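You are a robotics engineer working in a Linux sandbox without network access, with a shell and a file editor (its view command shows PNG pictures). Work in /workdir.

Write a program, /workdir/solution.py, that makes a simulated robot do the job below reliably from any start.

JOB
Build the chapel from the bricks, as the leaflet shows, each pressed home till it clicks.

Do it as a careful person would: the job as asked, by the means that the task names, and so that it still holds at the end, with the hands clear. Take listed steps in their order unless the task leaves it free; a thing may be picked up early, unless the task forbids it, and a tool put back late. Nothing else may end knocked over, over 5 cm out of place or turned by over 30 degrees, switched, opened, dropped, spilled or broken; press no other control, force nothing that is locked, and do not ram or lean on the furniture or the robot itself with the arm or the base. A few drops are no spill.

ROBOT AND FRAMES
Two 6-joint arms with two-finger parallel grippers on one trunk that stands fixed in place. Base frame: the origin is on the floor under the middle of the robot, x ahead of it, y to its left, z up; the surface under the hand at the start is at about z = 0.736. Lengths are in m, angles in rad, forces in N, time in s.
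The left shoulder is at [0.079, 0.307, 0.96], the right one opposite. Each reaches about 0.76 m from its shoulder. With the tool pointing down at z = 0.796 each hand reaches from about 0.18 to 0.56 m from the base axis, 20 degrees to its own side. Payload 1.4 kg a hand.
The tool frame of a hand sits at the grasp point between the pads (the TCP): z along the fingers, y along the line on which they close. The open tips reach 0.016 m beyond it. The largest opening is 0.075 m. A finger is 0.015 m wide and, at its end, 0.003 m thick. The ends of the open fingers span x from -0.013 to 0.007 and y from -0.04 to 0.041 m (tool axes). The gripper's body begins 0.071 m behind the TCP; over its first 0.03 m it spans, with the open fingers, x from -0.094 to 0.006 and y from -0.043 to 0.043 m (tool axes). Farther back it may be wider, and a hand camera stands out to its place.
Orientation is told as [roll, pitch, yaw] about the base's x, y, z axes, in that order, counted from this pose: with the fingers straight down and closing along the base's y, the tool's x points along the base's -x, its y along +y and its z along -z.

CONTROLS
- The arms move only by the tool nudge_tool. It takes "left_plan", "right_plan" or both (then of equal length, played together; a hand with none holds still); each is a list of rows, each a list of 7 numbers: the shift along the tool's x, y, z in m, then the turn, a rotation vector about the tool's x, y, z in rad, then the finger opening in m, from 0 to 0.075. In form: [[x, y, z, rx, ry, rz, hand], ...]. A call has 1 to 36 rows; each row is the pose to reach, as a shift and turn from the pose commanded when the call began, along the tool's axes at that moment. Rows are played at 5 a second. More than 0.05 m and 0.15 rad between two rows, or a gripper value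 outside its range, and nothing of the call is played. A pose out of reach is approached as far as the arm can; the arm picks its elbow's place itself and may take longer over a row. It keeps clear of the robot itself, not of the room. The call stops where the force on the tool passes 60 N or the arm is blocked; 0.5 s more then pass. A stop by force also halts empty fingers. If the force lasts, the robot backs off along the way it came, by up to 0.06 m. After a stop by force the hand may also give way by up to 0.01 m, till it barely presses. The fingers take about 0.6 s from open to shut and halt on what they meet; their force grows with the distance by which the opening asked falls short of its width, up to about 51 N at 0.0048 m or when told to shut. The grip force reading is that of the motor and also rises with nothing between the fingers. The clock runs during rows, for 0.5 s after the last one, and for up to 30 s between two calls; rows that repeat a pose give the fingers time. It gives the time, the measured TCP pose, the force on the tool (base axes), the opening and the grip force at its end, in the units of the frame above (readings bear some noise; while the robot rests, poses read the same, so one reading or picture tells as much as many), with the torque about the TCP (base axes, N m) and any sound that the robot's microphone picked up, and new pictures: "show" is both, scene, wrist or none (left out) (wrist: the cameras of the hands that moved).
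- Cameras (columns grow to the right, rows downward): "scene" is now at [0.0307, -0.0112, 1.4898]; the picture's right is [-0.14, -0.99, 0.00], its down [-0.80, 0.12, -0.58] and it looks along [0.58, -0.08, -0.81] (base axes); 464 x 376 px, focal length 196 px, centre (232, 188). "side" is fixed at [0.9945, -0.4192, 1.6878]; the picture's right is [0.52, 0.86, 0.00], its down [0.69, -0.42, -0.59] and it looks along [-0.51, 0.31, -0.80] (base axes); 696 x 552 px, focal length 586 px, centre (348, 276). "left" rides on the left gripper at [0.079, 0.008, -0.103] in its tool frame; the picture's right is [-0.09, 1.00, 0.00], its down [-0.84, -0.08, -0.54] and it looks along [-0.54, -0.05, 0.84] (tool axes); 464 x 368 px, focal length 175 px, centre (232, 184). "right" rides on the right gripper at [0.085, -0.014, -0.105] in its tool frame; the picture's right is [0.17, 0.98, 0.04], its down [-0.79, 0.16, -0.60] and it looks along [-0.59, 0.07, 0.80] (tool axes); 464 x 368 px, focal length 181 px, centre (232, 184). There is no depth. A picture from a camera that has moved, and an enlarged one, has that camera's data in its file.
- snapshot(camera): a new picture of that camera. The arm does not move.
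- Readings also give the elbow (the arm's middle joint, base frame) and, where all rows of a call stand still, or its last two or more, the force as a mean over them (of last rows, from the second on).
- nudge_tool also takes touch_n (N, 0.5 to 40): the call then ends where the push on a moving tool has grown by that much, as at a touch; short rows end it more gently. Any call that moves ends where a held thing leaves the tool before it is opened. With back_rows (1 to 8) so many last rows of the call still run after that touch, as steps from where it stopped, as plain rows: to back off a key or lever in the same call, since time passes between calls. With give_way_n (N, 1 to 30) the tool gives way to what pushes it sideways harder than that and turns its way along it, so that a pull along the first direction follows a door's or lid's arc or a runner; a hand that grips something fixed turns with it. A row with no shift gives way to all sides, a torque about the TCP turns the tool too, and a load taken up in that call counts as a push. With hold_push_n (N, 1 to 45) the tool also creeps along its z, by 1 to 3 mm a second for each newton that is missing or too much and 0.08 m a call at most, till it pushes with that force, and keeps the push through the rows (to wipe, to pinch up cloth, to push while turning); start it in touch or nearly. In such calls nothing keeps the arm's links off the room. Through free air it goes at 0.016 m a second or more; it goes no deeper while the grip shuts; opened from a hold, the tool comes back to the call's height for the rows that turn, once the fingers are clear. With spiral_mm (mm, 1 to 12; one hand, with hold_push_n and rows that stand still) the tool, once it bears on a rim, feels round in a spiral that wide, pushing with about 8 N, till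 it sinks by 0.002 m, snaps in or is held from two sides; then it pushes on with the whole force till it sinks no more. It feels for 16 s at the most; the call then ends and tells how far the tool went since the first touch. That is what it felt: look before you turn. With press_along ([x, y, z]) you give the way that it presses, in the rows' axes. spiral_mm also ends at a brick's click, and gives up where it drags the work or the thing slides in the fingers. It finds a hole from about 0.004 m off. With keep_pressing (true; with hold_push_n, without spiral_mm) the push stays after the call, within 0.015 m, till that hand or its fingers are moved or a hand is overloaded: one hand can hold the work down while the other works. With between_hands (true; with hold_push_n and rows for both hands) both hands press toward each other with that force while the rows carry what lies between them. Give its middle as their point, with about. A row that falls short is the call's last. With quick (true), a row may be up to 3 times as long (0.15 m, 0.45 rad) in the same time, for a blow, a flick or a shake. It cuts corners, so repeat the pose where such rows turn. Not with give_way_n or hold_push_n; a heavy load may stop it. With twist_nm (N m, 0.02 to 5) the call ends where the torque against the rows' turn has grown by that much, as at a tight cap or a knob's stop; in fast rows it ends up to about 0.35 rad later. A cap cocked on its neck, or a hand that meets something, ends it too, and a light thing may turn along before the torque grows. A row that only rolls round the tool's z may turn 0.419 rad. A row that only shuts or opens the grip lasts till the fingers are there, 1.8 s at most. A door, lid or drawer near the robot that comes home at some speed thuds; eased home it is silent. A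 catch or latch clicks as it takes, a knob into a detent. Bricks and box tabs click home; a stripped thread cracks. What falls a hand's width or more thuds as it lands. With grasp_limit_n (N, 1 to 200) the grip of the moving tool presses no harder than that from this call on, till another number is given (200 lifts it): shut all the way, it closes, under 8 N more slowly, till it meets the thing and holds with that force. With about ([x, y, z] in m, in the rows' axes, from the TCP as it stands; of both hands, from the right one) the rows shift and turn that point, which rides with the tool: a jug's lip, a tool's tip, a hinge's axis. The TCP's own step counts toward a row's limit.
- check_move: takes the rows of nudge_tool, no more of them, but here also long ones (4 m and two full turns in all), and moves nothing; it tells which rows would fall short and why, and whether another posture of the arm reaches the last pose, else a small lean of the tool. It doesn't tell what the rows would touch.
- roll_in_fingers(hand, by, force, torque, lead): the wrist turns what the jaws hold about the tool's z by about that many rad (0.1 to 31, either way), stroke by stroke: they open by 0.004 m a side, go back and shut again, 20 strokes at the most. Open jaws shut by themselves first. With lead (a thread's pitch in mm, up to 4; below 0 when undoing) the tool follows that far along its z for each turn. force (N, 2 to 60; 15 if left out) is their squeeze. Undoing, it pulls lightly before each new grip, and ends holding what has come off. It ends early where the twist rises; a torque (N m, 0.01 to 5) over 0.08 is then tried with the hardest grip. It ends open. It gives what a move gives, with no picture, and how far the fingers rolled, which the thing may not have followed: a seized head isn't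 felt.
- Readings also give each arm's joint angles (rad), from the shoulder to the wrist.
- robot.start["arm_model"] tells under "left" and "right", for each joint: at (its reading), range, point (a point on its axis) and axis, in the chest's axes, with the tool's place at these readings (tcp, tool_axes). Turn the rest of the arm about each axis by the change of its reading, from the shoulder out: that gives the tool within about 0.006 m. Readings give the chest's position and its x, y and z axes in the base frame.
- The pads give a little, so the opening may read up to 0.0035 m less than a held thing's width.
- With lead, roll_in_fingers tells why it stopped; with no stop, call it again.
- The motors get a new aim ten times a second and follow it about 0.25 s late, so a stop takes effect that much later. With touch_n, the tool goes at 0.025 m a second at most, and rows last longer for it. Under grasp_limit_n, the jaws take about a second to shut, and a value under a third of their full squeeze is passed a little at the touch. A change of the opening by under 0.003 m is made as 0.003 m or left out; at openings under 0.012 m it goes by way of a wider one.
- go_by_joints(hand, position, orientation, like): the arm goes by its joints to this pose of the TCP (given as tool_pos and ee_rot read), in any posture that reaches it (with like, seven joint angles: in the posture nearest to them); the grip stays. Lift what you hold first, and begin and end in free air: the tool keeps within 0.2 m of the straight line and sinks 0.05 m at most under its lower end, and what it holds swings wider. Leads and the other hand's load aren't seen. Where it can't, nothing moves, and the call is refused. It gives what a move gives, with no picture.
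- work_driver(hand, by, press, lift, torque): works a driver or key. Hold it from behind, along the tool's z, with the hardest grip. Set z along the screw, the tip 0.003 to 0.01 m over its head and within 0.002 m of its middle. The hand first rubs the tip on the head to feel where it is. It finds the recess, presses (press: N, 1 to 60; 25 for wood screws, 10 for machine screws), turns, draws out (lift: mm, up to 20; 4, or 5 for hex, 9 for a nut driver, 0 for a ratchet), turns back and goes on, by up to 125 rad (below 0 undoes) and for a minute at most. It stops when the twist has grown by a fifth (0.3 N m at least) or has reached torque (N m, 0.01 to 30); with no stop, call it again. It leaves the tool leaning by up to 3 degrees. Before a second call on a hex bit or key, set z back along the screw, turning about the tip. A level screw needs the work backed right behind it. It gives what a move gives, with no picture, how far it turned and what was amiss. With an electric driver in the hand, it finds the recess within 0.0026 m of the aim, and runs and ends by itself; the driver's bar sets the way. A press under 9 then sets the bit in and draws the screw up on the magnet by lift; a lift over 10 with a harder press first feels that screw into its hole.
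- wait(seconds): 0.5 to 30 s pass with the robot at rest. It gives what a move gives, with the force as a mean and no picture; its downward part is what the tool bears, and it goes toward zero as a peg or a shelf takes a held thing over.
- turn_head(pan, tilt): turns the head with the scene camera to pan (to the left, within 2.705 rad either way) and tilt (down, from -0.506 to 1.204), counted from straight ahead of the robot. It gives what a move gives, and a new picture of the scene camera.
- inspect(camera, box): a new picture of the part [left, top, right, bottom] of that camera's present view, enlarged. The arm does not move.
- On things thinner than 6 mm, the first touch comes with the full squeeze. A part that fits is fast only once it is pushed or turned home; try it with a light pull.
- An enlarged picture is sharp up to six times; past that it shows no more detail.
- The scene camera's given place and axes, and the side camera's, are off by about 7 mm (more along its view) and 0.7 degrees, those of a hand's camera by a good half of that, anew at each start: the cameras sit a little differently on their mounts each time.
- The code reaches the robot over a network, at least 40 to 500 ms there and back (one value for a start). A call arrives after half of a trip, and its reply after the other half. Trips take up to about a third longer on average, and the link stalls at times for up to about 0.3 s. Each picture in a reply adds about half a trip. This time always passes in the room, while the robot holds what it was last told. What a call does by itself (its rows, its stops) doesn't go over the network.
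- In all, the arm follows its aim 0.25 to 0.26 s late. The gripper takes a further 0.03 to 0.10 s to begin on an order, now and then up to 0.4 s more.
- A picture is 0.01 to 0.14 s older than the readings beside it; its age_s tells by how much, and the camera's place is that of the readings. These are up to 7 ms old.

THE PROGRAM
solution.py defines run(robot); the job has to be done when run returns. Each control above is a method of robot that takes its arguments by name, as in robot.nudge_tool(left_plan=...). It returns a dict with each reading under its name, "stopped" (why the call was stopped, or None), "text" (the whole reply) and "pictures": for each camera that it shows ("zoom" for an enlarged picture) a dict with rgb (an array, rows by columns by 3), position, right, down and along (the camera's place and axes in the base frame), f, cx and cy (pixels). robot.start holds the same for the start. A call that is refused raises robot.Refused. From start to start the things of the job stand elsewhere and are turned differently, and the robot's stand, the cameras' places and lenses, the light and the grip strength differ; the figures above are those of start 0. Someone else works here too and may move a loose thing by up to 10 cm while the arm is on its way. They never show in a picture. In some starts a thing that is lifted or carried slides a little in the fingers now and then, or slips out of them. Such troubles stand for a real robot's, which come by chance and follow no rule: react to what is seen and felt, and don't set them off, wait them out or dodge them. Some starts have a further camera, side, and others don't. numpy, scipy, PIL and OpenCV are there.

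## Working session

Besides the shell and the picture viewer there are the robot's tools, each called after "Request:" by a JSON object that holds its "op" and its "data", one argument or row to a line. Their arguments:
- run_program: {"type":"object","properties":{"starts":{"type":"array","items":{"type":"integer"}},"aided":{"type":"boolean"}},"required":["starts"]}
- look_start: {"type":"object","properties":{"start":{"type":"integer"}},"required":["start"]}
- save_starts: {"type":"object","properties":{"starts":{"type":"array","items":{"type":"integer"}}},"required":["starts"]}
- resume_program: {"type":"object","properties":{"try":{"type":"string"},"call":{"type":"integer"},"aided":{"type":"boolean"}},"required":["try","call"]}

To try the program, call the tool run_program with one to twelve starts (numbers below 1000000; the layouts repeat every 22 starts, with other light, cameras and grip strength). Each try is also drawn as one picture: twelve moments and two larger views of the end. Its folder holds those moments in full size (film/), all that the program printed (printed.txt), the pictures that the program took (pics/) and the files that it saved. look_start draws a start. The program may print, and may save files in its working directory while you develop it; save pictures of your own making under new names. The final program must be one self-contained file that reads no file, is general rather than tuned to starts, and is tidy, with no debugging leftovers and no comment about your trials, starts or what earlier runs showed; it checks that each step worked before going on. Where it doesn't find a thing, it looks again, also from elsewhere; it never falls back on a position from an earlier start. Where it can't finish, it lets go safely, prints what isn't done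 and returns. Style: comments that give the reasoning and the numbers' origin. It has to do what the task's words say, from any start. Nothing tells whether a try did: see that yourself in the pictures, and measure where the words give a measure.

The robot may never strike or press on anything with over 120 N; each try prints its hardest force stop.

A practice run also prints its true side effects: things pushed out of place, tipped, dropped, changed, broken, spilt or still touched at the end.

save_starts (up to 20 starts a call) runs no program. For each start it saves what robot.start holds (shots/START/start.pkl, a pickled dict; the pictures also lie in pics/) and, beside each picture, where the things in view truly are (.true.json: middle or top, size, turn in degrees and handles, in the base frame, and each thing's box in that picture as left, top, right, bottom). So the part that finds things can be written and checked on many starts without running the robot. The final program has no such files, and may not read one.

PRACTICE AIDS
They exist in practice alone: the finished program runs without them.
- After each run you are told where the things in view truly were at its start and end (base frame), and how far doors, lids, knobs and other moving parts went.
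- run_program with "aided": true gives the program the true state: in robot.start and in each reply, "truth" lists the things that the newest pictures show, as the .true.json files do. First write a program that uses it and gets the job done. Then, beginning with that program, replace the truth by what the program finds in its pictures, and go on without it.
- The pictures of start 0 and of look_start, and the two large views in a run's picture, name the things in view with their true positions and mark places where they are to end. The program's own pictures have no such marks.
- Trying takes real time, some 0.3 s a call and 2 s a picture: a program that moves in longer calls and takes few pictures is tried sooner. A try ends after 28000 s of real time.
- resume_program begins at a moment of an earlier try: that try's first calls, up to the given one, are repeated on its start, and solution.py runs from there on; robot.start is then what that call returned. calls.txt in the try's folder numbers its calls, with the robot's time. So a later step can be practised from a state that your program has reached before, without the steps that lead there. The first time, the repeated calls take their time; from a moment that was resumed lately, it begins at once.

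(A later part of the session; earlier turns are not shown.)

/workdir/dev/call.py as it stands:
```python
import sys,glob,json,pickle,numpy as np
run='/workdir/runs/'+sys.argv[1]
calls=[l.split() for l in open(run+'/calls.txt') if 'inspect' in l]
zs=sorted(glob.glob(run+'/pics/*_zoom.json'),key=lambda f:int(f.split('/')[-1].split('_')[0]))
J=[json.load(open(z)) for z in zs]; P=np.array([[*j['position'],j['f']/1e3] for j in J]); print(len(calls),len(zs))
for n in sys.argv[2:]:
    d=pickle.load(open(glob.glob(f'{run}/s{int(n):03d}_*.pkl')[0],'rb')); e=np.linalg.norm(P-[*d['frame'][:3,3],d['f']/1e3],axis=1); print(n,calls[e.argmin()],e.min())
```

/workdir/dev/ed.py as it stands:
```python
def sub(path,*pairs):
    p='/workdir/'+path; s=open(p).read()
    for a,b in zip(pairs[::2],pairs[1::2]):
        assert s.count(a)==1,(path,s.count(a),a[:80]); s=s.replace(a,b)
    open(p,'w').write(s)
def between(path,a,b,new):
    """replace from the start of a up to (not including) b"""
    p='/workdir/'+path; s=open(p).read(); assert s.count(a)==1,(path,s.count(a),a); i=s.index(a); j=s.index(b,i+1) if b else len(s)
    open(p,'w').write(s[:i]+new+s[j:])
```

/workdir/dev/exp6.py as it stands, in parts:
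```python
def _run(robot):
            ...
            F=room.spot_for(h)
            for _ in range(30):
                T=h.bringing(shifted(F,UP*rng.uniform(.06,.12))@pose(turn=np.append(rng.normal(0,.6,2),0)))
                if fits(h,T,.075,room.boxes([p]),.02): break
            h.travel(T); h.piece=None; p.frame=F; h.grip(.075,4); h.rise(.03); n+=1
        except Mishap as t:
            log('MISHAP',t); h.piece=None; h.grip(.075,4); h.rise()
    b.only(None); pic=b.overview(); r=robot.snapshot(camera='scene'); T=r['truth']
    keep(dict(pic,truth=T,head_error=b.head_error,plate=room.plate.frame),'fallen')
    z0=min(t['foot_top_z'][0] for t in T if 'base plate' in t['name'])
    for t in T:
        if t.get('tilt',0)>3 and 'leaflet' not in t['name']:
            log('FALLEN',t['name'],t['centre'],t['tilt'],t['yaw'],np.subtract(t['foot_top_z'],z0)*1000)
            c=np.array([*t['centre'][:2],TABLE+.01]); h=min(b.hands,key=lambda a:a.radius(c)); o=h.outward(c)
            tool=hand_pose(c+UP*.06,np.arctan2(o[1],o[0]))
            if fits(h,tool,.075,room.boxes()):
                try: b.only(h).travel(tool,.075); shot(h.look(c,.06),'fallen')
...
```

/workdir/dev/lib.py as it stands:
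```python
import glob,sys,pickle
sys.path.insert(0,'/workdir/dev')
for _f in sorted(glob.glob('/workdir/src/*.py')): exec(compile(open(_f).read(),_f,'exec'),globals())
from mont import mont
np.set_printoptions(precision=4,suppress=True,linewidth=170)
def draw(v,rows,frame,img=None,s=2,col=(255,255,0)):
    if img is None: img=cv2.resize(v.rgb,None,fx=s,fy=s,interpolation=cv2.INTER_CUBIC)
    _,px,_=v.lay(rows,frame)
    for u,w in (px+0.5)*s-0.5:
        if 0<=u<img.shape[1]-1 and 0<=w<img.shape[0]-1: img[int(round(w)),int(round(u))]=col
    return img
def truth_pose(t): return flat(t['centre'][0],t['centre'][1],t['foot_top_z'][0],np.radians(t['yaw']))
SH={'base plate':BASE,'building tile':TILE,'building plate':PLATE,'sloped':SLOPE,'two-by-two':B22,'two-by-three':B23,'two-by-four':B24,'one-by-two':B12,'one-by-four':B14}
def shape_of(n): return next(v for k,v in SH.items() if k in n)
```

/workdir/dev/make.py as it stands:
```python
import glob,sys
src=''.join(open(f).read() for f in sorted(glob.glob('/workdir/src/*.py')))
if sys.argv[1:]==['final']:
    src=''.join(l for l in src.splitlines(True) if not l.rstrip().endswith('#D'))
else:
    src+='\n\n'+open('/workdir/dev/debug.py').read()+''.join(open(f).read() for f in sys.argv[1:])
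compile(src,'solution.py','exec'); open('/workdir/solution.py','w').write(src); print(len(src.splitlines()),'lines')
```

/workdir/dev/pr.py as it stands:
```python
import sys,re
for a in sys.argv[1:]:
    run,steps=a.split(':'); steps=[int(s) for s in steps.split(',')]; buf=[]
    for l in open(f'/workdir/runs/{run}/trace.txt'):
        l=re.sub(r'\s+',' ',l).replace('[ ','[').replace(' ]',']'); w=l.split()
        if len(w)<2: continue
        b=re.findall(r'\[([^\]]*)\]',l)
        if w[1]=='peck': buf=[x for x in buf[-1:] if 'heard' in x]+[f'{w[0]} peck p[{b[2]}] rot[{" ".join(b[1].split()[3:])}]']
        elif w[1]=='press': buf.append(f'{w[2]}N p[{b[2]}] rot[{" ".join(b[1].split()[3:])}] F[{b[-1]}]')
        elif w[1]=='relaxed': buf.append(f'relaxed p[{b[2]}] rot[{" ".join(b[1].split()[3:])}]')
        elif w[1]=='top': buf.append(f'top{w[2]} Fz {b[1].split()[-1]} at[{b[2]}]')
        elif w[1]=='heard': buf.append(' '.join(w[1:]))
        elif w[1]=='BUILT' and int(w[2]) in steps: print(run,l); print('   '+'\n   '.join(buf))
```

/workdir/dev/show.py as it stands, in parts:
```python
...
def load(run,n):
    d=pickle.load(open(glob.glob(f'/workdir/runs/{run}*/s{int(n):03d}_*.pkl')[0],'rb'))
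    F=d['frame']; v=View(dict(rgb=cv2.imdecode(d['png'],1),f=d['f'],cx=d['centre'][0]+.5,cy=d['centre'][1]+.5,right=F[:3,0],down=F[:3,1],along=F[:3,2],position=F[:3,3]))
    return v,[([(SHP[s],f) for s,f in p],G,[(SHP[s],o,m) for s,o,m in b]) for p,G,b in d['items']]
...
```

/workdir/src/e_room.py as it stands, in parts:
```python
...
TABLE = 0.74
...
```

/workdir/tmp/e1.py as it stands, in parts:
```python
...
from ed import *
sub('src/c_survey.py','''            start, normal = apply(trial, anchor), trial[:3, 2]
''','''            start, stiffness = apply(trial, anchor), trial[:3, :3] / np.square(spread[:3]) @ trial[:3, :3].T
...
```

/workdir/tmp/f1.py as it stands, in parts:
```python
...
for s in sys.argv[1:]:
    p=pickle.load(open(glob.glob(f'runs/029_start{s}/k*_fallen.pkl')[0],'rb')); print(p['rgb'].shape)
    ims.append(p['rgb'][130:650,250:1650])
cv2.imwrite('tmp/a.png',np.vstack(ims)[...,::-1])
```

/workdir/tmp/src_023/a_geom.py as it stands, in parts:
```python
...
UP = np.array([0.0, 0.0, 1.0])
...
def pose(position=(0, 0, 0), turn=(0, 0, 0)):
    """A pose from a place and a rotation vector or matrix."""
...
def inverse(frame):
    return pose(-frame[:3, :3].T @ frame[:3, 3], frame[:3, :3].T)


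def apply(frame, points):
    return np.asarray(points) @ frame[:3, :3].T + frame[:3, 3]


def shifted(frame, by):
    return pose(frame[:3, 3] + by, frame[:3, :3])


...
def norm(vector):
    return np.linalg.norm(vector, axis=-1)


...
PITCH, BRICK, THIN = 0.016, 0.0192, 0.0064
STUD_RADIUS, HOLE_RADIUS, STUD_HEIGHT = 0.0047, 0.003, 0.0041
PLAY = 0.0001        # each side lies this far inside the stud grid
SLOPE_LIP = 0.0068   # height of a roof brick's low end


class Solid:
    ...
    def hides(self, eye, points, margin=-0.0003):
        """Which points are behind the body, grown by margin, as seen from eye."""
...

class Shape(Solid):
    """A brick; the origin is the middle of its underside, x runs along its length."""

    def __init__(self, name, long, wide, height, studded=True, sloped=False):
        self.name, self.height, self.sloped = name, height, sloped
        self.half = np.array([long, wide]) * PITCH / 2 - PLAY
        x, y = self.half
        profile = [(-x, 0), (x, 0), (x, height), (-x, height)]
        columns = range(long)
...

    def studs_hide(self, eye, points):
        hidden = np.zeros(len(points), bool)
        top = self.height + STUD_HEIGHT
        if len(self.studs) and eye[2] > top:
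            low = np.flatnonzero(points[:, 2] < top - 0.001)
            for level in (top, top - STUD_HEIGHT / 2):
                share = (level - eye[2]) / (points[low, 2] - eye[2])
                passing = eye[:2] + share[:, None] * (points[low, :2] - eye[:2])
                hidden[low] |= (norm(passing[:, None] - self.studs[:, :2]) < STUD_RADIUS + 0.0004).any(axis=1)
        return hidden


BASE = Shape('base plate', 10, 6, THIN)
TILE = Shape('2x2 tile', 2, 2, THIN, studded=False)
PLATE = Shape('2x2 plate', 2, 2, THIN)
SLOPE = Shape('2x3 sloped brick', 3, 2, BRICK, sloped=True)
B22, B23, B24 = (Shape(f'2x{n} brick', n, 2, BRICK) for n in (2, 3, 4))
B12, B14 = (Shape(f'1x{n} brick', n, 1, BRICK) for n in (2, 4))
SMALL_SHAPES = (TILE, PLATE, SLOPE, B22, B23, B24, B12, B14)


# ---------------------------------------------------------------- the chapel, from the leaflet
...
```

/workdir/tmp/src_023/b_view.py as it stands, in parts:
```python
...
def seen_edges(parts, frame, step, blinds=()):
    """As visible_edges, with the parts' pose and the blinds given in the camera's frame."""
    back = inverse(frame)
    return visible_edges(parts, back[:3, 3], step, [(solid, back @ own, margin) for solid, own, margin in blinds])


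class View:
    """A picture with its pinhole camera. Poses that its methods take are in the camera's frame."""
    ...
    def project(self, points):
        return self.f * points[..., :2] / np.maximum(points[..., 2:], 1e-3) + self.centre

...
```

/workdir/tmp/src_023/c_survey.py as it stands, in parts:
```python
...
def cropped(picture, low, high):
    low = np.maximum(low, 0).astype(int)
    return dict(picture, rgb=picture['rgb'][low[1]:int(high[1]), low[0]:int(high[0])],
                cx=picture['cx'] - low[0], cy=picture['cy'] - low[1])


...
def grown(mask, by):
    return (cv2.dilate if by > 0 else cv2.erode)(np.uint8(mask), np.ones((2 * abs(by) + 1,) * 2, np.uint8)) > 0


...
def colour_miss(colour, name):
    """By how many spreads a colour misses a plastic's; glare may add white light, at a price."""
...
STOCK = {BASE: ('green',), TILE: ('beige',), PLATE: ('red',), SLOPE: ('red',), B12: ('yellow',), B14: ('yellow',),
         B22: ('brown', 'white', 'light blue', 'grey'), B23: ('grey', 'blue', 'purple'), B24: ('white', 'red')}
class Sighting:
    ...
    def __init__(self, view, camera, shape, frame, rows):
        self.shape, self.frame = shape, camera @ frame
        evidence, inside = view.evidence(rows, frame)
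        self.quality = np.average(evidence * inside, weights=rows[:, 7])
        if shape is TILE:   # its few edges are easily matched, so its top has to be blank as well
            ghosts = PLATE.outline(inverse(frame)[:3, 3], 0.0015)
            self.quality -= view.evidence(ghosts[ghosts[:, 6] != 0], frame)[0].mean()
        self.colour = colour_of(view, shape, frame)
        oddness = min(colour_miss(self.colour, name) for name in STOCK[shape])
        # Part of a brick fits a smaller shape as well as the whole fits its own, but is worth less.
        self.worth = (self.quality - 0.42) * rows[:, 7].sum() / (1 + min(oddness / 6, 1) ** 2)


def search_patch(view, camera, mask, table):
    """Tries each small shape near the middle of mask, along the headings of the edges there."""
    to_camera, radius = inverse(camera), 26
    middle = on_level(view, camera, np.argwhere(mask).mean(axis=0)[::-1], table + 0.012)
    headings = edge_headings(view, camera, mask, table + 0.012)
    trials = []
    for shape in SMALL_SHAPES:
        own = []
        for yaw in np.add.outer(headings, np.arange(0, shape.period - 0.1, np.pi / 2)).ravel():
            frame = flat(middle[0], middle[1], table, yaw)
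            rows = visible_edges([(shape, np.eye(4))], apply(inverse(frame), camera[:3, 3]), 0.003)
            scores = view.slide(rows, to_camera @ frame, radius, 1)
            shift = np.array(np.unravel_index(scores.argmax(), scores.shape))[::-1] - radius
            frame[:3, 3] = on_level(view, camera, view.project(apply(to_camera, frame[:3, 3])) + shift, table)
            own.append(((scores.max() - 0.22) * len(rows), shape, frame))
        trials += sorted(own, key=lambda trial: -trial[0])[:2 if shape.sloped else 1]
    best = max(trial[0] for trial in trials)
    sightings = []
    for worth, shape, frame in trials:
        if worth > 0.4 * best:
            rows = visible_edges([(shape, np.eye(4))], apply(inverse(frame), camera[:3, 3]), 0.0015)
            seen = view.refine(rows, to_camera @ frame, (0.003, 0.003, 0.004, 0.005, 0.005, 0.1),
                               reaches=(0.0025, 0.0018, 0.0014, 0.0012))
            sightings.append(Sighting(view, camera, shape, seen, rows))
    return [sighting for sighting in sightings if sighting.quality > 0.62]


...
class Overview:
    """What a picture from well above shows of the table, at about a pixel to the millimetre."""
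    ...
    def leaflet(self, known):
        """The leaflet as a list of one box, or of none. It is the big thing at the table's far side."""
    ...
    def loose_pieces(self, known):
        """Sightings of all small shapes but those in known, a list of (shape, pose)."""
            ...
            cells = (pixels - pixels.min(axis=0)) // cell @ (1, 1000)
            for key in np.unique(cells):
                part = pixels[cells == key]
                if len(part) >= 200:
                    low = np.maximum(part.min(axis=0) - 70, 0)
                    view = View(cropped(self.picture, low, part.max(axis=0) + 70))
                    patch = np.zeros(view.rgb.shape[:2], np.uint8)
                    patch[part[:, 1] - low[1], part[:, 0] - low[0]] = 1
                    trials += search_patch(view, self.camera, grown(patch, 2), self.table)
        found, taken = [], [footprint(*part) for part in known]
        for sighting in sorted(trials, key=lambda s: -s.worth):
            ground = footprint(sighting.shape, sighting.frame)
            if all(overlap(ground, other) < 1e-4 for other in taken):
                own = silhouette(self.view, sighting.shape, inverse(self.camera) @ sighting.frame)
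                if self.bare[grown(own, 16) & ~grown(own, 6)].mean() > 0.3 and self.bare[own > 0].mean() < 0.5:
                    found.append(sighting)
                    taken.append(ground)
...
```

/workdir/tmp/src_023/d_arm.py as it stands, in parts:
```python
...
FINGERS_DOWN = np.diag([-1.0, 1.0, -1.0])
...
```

```bash
cd /workdir && python3 - <<'E'
import glob,numpy as np
for r in sorted(glob.glob('runs/028_*')):
    c=[l.split() for l in open(r+'/calls.txt')]; t=np.array([float(x[1]) for x in c]); d=np.diff(t)
    print(r,np.median([d[i] for i in range(len(d)) if c[i+1][3]=='inspect' and c[i][3]=='nudge_tool']))
E
python3 dev/call.py 028_start11 112 253; python3 dev/pr.py 028_start11:2,3,7,10,13 028_start5:4,9,16 | cut -c1-62
```

```text
runs/028_start11 0.2999999999999545
runs/028_start16 0.20000000000004547
runs/028_start17 0.2999999999999545
runs/028_start29 0.09999999999990905
runs/028_start36 0.20000000000004547
runs/028_start5 0.09999999999999432
497 497
112 ['347', '575.2', 's', 'inspect'] 0.0
253 ['697', '1168.3', 's', 'inspect'] 0.0
028_start11 [088] BUILT 2 brown 2x2 brick t 467.70 due 0 
   [081] peck p[0.07 -0.02 3.51] rot[-0.22 -0.13 -0.07]
   15N p[0.05 -0.04 0.67] rot[-0.26 -0.07 -0.08] F[-0.5, -1.1,
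   24N p[0.09 -0.06 0.66] rot[-0.27 -0.11 -0.09] F[0.1, -1.2, 
   34N p[0.09 -0.02 0.64] rot[-0.25 -0.14 -0.08] F[0.6, -2.2, 
   44N p[0.09 -0.04 0.65] rot[-0.27 -0.15 -0.1] F[-0.5, -1.7, 
   heard 'click'
   52N p[0.09 -0.06 0.61] rot[-0.3 -0.2 -0.13] F[-0.8, -3.2, 5
   relaxed p[0.01 -0.01 0.57] rot[-0.18 -0.23 -0.08]
028_start11 [105] BUILT 3 grey 2x3 brick t 537.10 due 0 
   [098] peck p[-0.18 -0.13 3.32] rot[-0.26 -0.35 0.11]
   15N p[-0.18 -0.16 2.86] rot[-0.29 -0.32 0.11] F[1.2, -1.2, 
   24N p[-0.25 -0.12 0.28] rot[-0.31 -0.27 0.08] F[1.1, 0.8, 2
   34N p[-0.18 -0.14 0.29] rot[-0.31 -0.28 0.1] F[0.8, 0.3, 33
   heard 'click'
   44N p[-0.08 -0.14 0.25] rot[-0.06 -0.23 0.18] F[-0.3, 1.4, 
   relaxed p[-0.02 -0.18 0.23] rot[-0. -0.29 0.16]
028_start11 [181] BUILT 7 purple 2x3 brick t 860.80 due 0 
   [175] peck p[0.09 -0. 3.39] rot[0.06 0.19 0.14]
   15N p[0.18 -0.01 3.03] rot[0.08 0.18 0.12] F[0.6, 0.8, 16.9
   24N p[0.04 0.01 0.39] rot[0.04 0.3 0.13] F[0.3, 1.3, 25.0]
   34N p[0.2 -0.04 0.31] rot[0.04 0.25 0.14] F[0.2, 1.9, 34.0]
   heard 'click'
   44N p[0.19 -0.01 0.17] rot[-0.12 0.16 0.17] F[0.0, 2.4, 44.
   relaxed p[0.09 -0.03 0.26] rot[-0.09 0.16 0.16]
028_start11 [240] BUILT 10 white 2x2 brick t 1105.90 due 0 
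   [229] peck p[0.08 -0.35 2.71] rot[0.66 0.22 0.34]
   15N p[0.15 -0.29 0.31] rot[0.7 0.25 0.38] F[0.4, -0.9, 17.3
   24N p[0.19 -0.34 0.31] rot[0.7 0.18 0.42] F[-0.4, -2.3, 25.
   34N p[0.08 -0.18 0.33] rot[0.85 0.66 0.02] F[0.1, -2.0, 33.
   44N p[0.21 -0.17 0.29] rot[0.78 0.52 0.13] F[-2.6, -3.0, 44
   52N p[0.11 -0.25 0.18] rot[0.65 0.35 0.26] F[-1.2, -3.0, 52
   relaxed p[0.11 -0.24 0.2] rot[0.72 0.42 0.17]
   heard 'click'
   top8 Fz 9.5 at[0.72 0.86 19.49]
028_start11 [349] BUILT 13 light blue 2x2 brick t 1478.40 due 
   [338] peck p[-0.56 0.03 2.91] rot[0.11 0.56 0.19]
   15N p[-0.33 0.15 0.67] rot[-0.02 1.07 0.19] F[0.9, -0.6, 16
   24N p[-0.34 0.05 0.24] rot[0.02 0.31 -0.22] F[-1.5, 0.7, 25
   34N p[-0.34 -0.03 0.16] rot[0.02 0.36 -0.18] F[-1.7, 0.2, 3
   44N p[-0.34 0.02 0.33] rot[0.01 0.62 -0.06] F[-1.9, -2.3, 4
   52N p[-0.4 0.11 0.57] rot[0.03 1.05 0.26] F[-1.3, -2.4, 50.
   relaxed p[-1.02 -0.05 0.93] rot[-0.32 1.21 -0.36]
   top8 Fz 8.2 at[-2.06 -0.19 19.52]
   heard 'click'
   top20 Fz 23.2 at[-3.48 -0.84 16.77]
028_start5 [117] BUILT 4 grey 2x3 brick t 489.10 due 0 
   [107] peck p[0.24 -0.17 0.59] rot[-0.07 0.11 0.12]
   15N p[0.22 -0.19 0.58] rot[-0.08 0.11 0.1] F[0.7, -1.1, 18.
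   24N p[0.23 -0.21 0.54] rot[-0.09 0.09 0.13] F[-0.1, -1.7, 2
   heard 'click'
   34N p[0.24 -0.19 0.39] rot[-0.35 -0.12 0.08] F[-0.4, -2.0, 
   relaxed p[0.24 -0.14 0.4] rot[-0.33 -0.09 0.02]
   heard 'pop'
   top8 Fz 10.7 at[0.92 3.47 18.7]
   heard 'click'
   top20 Fz 21.4 at[1. 5.85 15.34]
028_start5 [226] BUILT 9 white 2x4 brick t 867.90 due 0 
   [219] peck p[-0.04 -0.2 3.43] rot[-0.49 -0.86 0.32]
   15N p[-0.04 -0.21 3.09] rot[-0.48 -0.86 0.33] F[0.0, 0.7, 1
   24N p[0.15 -0.27 0.44] rot[-0.55 -0.82 0.27] F[1.1, 0.0, 24
   34N p[0.17 -0.25 0.38] rot[-0.53 -0.78 0.28] F[0.8, -0.8, 3
   44N p[0.22 -0.27 0.28] rot[-0.49 -0.73 0.25] F[-1.7, -2.1, 
   heard 'click'
   52N p[0.44 -0.32 -0.35] rot[-0.43 -0.7 0.28] F[-0.5, -1.7, 
   relaxed p[0.45 -0.22 -0.29] rot[-0.51 -0.73 0.27]
028_start5 [330] BUILT 16 yellow 1x2 brick t 1241.40 due 0 
   [323] peck p[-0.78 0.03 0.37] rot[-0.09 -0.21 -0.72]
   15N p[-1.09 0.02 0.11] rot[-0.08 -0.25 -0.73] F[0.8, 0.2, 1
   24N p[-0.21 0.04 0.59] rot[-0.06 -0.12 -0.55] F[-0.9, 1.4, 
   34N p[-0.28 0.02 0.66] rot[-0.03 -0.16 -0.56] F[-0.3, 0.2, 
   44N p[-0.31 0.07 0.67] rot[-0.11 -0.1 -0.62] F[-0.8, 1.3, 4
   52N p[-0.73 0.02 0.37] rot[0. -0.18 -0.56] F[-0.5, 1.6, 51.
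   relaxed p[-1.57 -0.05 -0.68] rot[0.14 -0.19 -0.64]
   heard 'click'
```

```bash
cd /workdir && cat > dev/exp5.py <<'E'

def _run(robot):
    name='left' if robot.start['left_finger_force']>20 and robot.start['left_width']>.01 else 'right'
    R=Rotation.from_euler('xyz',robot.start[name+'_ee_rot']).as_matrix()@FINGERS_DOWN
    ax=R.T@np.cross(R[:,1],UP)
    def go(dz,a,n=3,**k):
        r=robot.nudge_tool(**{name+'_plan':[[*(R.T@(UP*dz*(i+1)/n)).tolist(),*(ax*a*(i+1)/n).tolist(),0] for i in range(n)]},show='both',**k)
        print(dz,a,r[name+'_wrist_force'],[(x['name'][:5],x['tilt']) for x in r['truth'] if norm(np.subtract(x['centre'][:2],(.34,0)))<.09],r.get('heard'))
    go(-.06,0)
    for i in range(7): go(0,.04)
E
python3 dev/make.py dev/exp5.py
```

```text
2157 lines
```

Request:
{"op": "resume_program", "data": {
  "try": "028_start11",
  "call": 357,
  "aided": true
}}

```text
start 11: the program ran to its end; ended at 598 s after 8 calls; force stops 0; side effects: chapel is still touched; picture: runs/032_start11/film.png
truly, at the start (base frame, m): green base plate middle [0.624, -0.023, 0.755], turned 116.0 degrees; beige two-by-two building tile middle [0.415, -0.253, 0.753], turned 74.0 degrees; brown two-by-two brick middle [0.439, -0.376, 0.761], turned -164.0 degrees; grey two-by-three brick middle [0.562, -0.529, 0.761], turned -79.0 degrees; grey two-by-three brick middle [0.308, 0.152, 0.761], turned 107.0 degrees; blue two-by-three brick middle [0.598, -0.263, 0.761], turned 83.0 degrees; brown two-by-two brick middle [0.775, 0.197, 0.761], turned 44.0 degrees; purple two-by-three brick middle [0.791, 0.293, 0.761], turned -162.0 degrees; white two-by-four brick middle [0.448, -0.134, 0.761], turned -137.0 degrees; white two-by-four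 brick middle [0.402, -0.003, 0.761], turned -158.0 degrees; red two-by-three sloped brick middle [0.688, -0.44, 0.761], turned -95.0 degrees; white two-by-two brick middle [0.582, -0.358, 0.761], turned 173.0 degrees; red two-by-three sloped brick middle [0.382, 0.172, 0.761], turned -170.0 degrees; light blue two-by-two brick middle [0.475, -0.23, 0.761], turned 8.0 degrees; red two-by-two building plate middle [0.68, -0.191, 0.755], turned -24.0 degrees; yellow one-by-two brick middle [0.487, 0.317, 0.761], turned 24.0 degrees
truly, at the end (base frame, m): green base plate middle [0.36, 0.007, 0.755], turned 119.0 degrees; beige two-by-two building tile middle [0.346, -0.001, 0.759], turned -151.0 degrees; brown two-by-two brick middle [0.374, 0.015, 0.768], turned -151.0 degrees; grey two-by-three brick middle [0.395, -0.02, 0.77], turned 119.0 degrees; grey two-by-three brick middle [0.355, 0.05, 0.768], turned 119.0 degrees; blue two-by-three brick middle [0.563, -0.26, 0.761], turned 95.0 degrees; brown two-by-two brick middle [0.51, 0.4, 0.761], turned 102.0 degrees; purple two-by-three brick middle [0.413, 0.403, 0.761], turned -164.0 degrees; white two-by-four brick middle [0.448, -0.134, 0.761], turned -137.0 degrees; white two-by-four brick middle [0.485, 0.222, 0.761], turned -99.0 degrees; red two-by-three sloped brick middle [0.406, -0.577, 0.761], turned -128.0 degrees; white two-by-two brick middle [0.582, -0.358, 0.761], turned 173.0 degrees; red two-by-three sloped brick middle [0.382, 0.172, 0.761], turned -170.0 degrees; light blue two-by-two brick middle [0.475, -0.23, 0.761], turned 8.0 degrees; red two-by-two building plate middle [0.504, -0.313, 0.755], turned -1.0 degrees; yellow one-by-two brick middle [0.487, 0.317, 0.761], turned 24.0 degrees
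-0.06 0 [-3.5, -5.6, 32.9] [('green', 0), ('beige', 0), ('brown', 0), ('grey ', 0), ('grey ', 0)] None
0 0.04 [-6.3, -4.7, 31.0] [('green', 0), ('beige', 0), ('brown', 0), ('grey ', 0), ('grey ', 0)] None
0 0.04 [-5.9, -4.0, 29.9] [('green', 0), ('beige', 0), ('brown', 0), ('grey ', 0), ('grey ', 0)] None
0 0.04 [-4.5, -3.8, 28.4] [('green', 0), ('beige', 0), ('brown', 0), ('grey ', 0), ('grey ', 0)] None
0 0.04 [-3.6, -4.6, 27.3] [('green', 0), ('beige', 0), ('brown', 0), ('grey ', 1), ('grey ', 0)] pop
0 0.04 [-3.4, -3.5, 26.9] [('green', 0), ('beige', 0), ('brown', 0), ('grey ', 4), ('grey ', 0)] None
0 0.04 [-3.1, -4.6, 26.1] [('green', 0), ('beige', 0), ('brown', 0), ('grey ', 6), ('grey ', 0)] None
0 0.04 [-1.3, -2.6, 26.1] [('green', 0), ('beige', 0), ('brown', 0), ('grey ', 8), ('grey ', 0)] None
```

Request:
{"op": "resume_program", "data": {
  "try": "028_start11",
  "call": 427,
  "aided": true
}}

```text
start 11: the program ran to its end; ended at 712 s after 8 calls; force stops 0; side effects: chapel is still touched; picture: runs/033_start11/film.png
truly, at the start (base frame, m): green base plate middle [0.624, -0.023, 0.755], turned 116.0 degrees; beige two-by-two building tile middle [0.415, -0.253, 0.753], turned 74.0 degrees; brown two-by-two brick middle [0.439, -0.376, 0.761], turned -164.0 degrees; grey two-by-three brick middle [0.562, -0.529, 0.761], turned -79.0 degrees; grey two-by-three brick middle [0.308, 0.152, 0.761], turned 107.0 degrees; blue two-by-three brick middle [0.598, -0.263, 0.761], turned 83.0 degrees; brown two-by-two brick middle [0.775, 0.197, 0.761], turned 44.0 degrees; purple two-by-three brick middle [0.791, 0.293, 0.761], turned -162.0 degrees; white two-by-four brick middle [0.448, -0.134, 0.761], turned -137.0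 degrees; white two-by-four brick middle [0.402, -0.003, 0.761], turned -158.0 degrees; red two-by-three sloped brick middle [0.688, -0.44, 0.761], turned -95.0 degrees; white two-by-two brick middle [0.582, -0.358, 0.761], turned 173.0 degrees; red two-by-three sloped brick middle [0.382, 0.172, 0.761], turned -170.0 degrees; light blue two-by-two brick middle [0.475, -0.23, 0.761], turned 8.0 degrees; red two-by-two building plate middle [0.68, -0.191, 0.755], turned -24.0 degrees; yellow one-by-two brick middle [0.487, 0.317, 0.761], turned 24.0 degrees
truly, at the end (base frame, m): green base plate middle [0.378, -0.043, 0.755], turned 118.0 degrees; beige two-by-two building tile middle [0.364, -0.05, 0.759], turned -152.0 degrees; brown two-by-two brick middle [0.392, -0.035, 0.768], turned -152.0 degrees; grey two-by-three brick middle [0.411, -0.07, 0.768], turned 118.0 degrees; grey two-by-three brick middle [0.373, 0.0, 0.768], turned 118.0 degrees; blue two-by-three brick middle [0.563, -0.26, 0.761], turned 95.0 degrees; brown two-by-two brick middle [0.386, -0.036, 0.793], turned 31.0 degrees; purple two-by-three brick middle [0.413, 0.403, 0.761], turned -164.0 degrees; white two-by-four brick middle [0.448, -0.134, 0.761], turned -137.0 degrees; white two-by-four brick middle [0.485, 0.222, 0.761], turned -99.0 degrees; red two-by-three sloped brick middle [0.406, -0.577, 0.761], turned -128.0 degrees; white two-by-two brick middle [0.582, -0.358, 0.761], turned 173.0 degrees; red two-by-three sloped brick middle [0.382, 0.172, 0.761], turned -170.0 degrees; light blue two-by-two brick middle [0.475, -0.23, 0.761], turned 8.0 degrees; red two-by-two building plate middle [0.504, -0.313, 0.755], turned -1.0 degrees; yellow one-by-two brick middle [0.487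, 0.317, 0.761], turned 24.0 degrees
-0.06 0 [-2.2, 4.4, 29.9] [('green', 0), ('beige', 0), ('brown', 0), ('grey ', 0), ('grey ', 0), ('brown', 0)] click
0 0.04 [-1.7, 2.6, 31.8] [('green', 0), ('beige', 0), ('brown', 0), ('grey ', 0), ('grey ', 0), ('brown', 0)] None
0 0.04 [-2.4, 3.7, 31.8] [('green', 0), ('beige', 0), ('brown', 0), ('grey ', 0), ('grey ', 0), ('brown', 2)] pop
0 0.04 [-3.5, 4.2, 31.4] [('green', 0), ('beige', 0), ('brown', 0), ('grey ', 0), ('grey ', 0), ('brown', 5)] None
0 0.04 [-4.5, 3.0, 32.0] [('green', 0), ('beige', 0), ('brown', 0), ('grey ', 0), ('grey ', 0), ('brown', 8)] None
0 0.04 [-4.8, 1.4, 29.6] [('green', 0), ('beige', 0), ('brown', 0), ('grey ', 0), ('grey ', 0), ('brown', 12)] None
0 0.04 [-3.2, 1.7, 25.4] [('green', 0), ('beige', 0), ('brown', 0), ('grey ', 0), ('brown', 19)] None
0 0.04 [-3.7, 2.0, 24.9] [('green', 0), ('beige', 0), ('brown', 0), ('grey ', 0), ('brown', 22)] None
```

```bash
cd /workdir && cp -r src tmp/src_028 && cat > tmp/e.py <<'E'
import sys; sys.path.insert(0,'/workdir/dev')
from ed import *
sub('src/a_geom.py',"SLOPE_LIP = 0.0068   # height of a roof brick's low end\n","SLOPE_LIP = 0.0068   # height of a roof brick's low end\nWALL, TUBE_RADIUS, PIN_RADIUS = 0.003, 0.0065, 0.0032   # of the hollow underside\n")
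between('src/a_geom.py','class Shape(Solid):','    def studs_hide','''def line(a, b, step, sign=0, weight=1.0):
    """Samples of a straight edge: rows of point, tangent, sign and weight.

    The sign is 1 where the picture is brighter to the right of the tangent, -1 for the left, 0 for either.
    """
    along = np.subtract(b, a)
    count = max(1, round(norm(along) / step))
    rows = np.empty((count, 8))
    rows[:, :3] = a + np.outer((np.arange(count) + 0.5) / count, along)
    rows[:, 3:] = *along / norm(along), sign, weight
    return rows


def rings(middles, radius, step, sign=0):
    """As line, for level circles that run anticlockwise as seen from above."""
    count = max(8, round(2 * np.pi * radius / step))
    angle = np.arange(count) * 2 * np.pi / count
    ring = np.zeros((count, 8))
    ring[:, 0], ring[:, 1] = radius * np.cos(angle), radius * np.sin(angle)
    ring[:, 3], ring[:, 4], ring[:, 6], ring[:, 7] = -np.sin(angle), np.cos(angle), sign, 1.0
    return (ring + np.pad(middles, ((0, 0), (0, 5)))[:, None]).reshape(-1, 8)


def grid(long, wide, height):
    return np.array([((i - (long - 1) / 2) * PITCH, (j - (wide - 1) / 2) * PITCH, height)
                     for i in range(long) for j in range(wide)])


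class Shape(Solid):
    """An upright brick; the origin is the middle of its underside, x runs along its length."""

    def __init__(self, name, long, wide, height, studded=True, sloped=False):
        self.name, self.height, self.sloped, self.narrow = name, height, sloped, wide == 1
        self.kind, self.rest = self, np.eye(4)   # see Fallen
        self.half = np.array([long, wide]) * PITCH / 2 - PLAY
        x, y = self.half
        profile = [(-x, 0), (x, 0), (x, height), (-x, height)]
        if studded:
            self.studs = grid(long, wide, height + STUD_HEIGHT)
        if sloped:   # the high end, with the one row of studs, is at +x
            profile[3:] = [(x + PLAY - PITCH, height), (-x, SLOPE_LIP)]
            self.studs = self.studs[-wide:]
        super().__init__([(u, side, z) for u, z in profile for side in (-y, y)])
        self.tubes = grid(long - 1, max(wide - 1, 1), 0)
        # the turn after which the shape looks the same again
        self.period = 2 * np.pi if sloped else np.pi / 2 if long == wide else np.pi
        self.top = height + STUD_HEIGHT * studded
        self.middle, self.radius = UP * height / 2, norm(self.half)
        self.crown = self.studs.mean(axis=0) if studded else UP * height   # where to press on it

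    def outline(self, eye, step):
        """The samples of the edges that face the eye. The ends of studs, tubes and walls are brighter than their sides."""
        rows = []
        facing = self.normals @ eye + self.offsets > 0
        for a, b, one, other in self.edges:
            if facing[one] or facing[other]:
                blunt = self.normals[one] @ self.normals[other] > 0.7
                rows.append(line(self.corners[a], self.corners[b], step, weight=0.3 if blunt else 1.0))
        if eye[2] > self.top:
            rows += [rings(self.studs, HOLE_RADIUS, step, 1), rings(self.studs, STUD_RADIUS, step, -1)]
        if eye[2] < -0.25 * norm(eye):
            inner = np.array([(-1, -1, 0), (1, -1, 0), (1, 1, 0), (-1, 1, 0)]) * (*self.half - WALL, 0)
            rows += [line(inner[k - 1], inner[k], step, -1) for k in range(4)]
            rows += [rings(self.tubes, radius, step, sign)
                     for radius, sign in ([(PIN_RADIUS, 1)] if self.narrow else [(TUBE_RADIUS, 1), (STUD_RADIUS, -1)])]
        rows = np.vstack(rows)
        return rows[~self.studs_hide(eye, rows[:, :3])]

''')
sub('src/a_geom.py',"BASE = Shape('base plate'",'''class Fallen(Solid):
    """A kind of brick on its side, its end or its back. The origin is beneath its middle, and z is up.

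    rest is the pose of the upright brick's frame in this one.
    """

    def __init__(self, kind, turn):
        points = apply(pose(turn=turn), np.vstack([kind.corners, rings(kind.studs, STUD_RADIUS, 1)[:, :3]]))
        low, high = points.min(axis=0), points.max(axis=0)
        self.kind, self.rest = kind, pose((*-(low + high)[:2] / 2, -low[2]), turn)
        super().__init__(apply(self.rest, kind.corners))
        self.studs = apply(self.rest, kind.studs)
        self.half, self.top = (high - low)[:2] / 2, (high - low)[2]
        self.middle, self.radius, self.crown = UP * self.top / 2, norm(self.half), UP * self.top
        self.period = kind.period if self.rest[2, 2] < -0.5 else 2 * np.pi
        self.name = kind.name + str(np.degrees(turn[:2]).round().astype(int))  #D

    def outline(self, eye, step):
        """The upright brick's edges; from the side, its studs show their outlines instead of their ends."""
        kind, eye = self.kind, apply(inverse(self.rest), eye)
        rows = kind.outline(eye, step)
        if abs(eye[2]) < 0.7 * norm(eye):
            aside = np.cross(UP, eye) * STUD_RADIUS / norm(eye[:2])
            flanks = [line(end - UP * STUD_HEIGHT, end, step) for end in np.vstack([kind.studs + aside, kind.studs - aside])]
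            studs = np.vstack(flanks + [rings(kind.studs, STUD_RADIUS, 1.5 * step)])
            rows = np.vstack([rows[rows[:, 2] < kind.height + 0.001], studs[~kind.hides(eye, studs[:, :3])]])
        return np.column_stack([apply(self.rest, rows[:, :3]), rows[:, 3:6] @ self.rest[:3, :3].T, rows[:, 6:]])


def falls(kind, alike=False):
    """The ways in which a kind of brick can lie other than upright; with alike, also those that look the same."""
    quarter = np.pi / 2
    if kind.sloped:   # it does not stand on its low end; on its back it rests on that end and on its studs
        back = np.pi - np.arctan2(kind.top - SLOPE_LIP, kind.crown[0] - STUD_RADIUS + kind.half[0])
        turns = [(0, -back, 0), (quarter, 0, 0), (-quarter, 0, 0), (0, quarter, 0)]
    else:
        turns = [(np.pi, 0, 0), (quarter, 0, 0), (0, quarter, 0), (-quarter, 0, 0), (0, -quarter, 0)]
        turns = turns[:5 if alike else 2 if kind.half[0] == kind.half[1] else 3]
    return [Fallen(kind, turn) for turn in turns]


BASE = Shape('base plate\'''',
"SMALL_SHAPES = (TILE, PLATE, SLOPE, B22, B23, B24, B12, B14)\n","SMALL_SHAPES = (TILE, PLATE, SLOPE, B22, B23, B24, B12, B14)\nFALLEN_SHAPES = [fallen for kind in SMALL_SHAPES for fallen in falls(kind)]\n")
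sub('src/c_survey.py',"STOCK[shape])","STOCK[shape.kind])",
"def search_patch(view, camera, mask, table):","def search_patch(view, camera, mask, table, shapes):",
"    for shape in SMALL_SHAPES:\n","    for shape in shapes:\n",
"[:2 if shape.sloped else 1]","[:2 if shape.period > 4 else 1]",
"grown(patch, 2), self.table)","grown(patch, 2), self.table, SMALL_SHAPES + tuple(FALLEN_SHAPES))")
E
python3 tmp/e.py; cat > tmp/f2.py <<'E'
import sys,glob,time; sys.path.insert(0,'/workdir/dev')
from lib import *
print([(s.name,round(s.top*1e3,1)) for s in falls(SLOPE)],falls(SLOPE)[0].rest[2,:3])
ims=[]
for s in sys.argv[1:]:
    p=pickle.load(open(glob.glob(f'runs/029_start{s}/k*_fallen.pkl')[0],'rb')); t=time.time()
    cam=shifted(View(p).frame,UP*p['head_error']); ov=Overview(p,cam,TABLE); known=[(BASE,p['plate'])]; ov.leaflet(known)
    found=ov.loose_pieces(known); img=p['rgb'].copy(); print(s,len(found),time.time()-t)
    for f in found:
        G=inverse(cam)@f.frame; u,v=ov.view.project(apply(G,f.shape.middle)).astype(int)
        if f.shape.kind is f.shape and f.quality>.8 and f.shape is not TILE: continue
        w=View(cropped(p,np.array([u-45,v-45]),(u+45,v+45))); im=draw(w,seen_edges([(f.shape,np.eye(4))],G,.0015),G,None,1.5,(0,255,0))
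        im=cv2.resize(im,(135,135)); cv2.putText(im,f.shape.name.replace(' brick','').replace('2x3 sl','sl'),(1,10),0,.35,(0,255,255)); cv2.putText(im,f'{s} q{f.quality:.2f} w{f.worth:.0f} c{min(colour_miss(f.colour,c) for c in STOCK[f.shape.kind]):.1f}',(1,130),0,.35,(0,255,255)); ims.append(im)
ims+=[0*ims[0]]*(-len(ims)%10)
cv2.imwrite('tmp/a.png',np.vstack([np.hstack(ims[i:i+10]) for i in range(0,len(ims),10)])[...,::-1])
E
python3 tmp/f2.py 1 7 10 20
```

```text
[('2x3 sloped brick[   0 -155]', np.float64(26.4)), ('2x3 sloped brick[90  0]', np.float64(31.8)), ('2x3 sloped brick[-90   0]', np.float64(31.8)), ('2x3 sloped brick[ 0 90]', np.float64(47.8))] [ 0.4244  0.     -0.9055]
1 25 20.810062646865845
7 22 26.822513341903687
10 25 25.334832191467285
20 22 25.521735668182373
```

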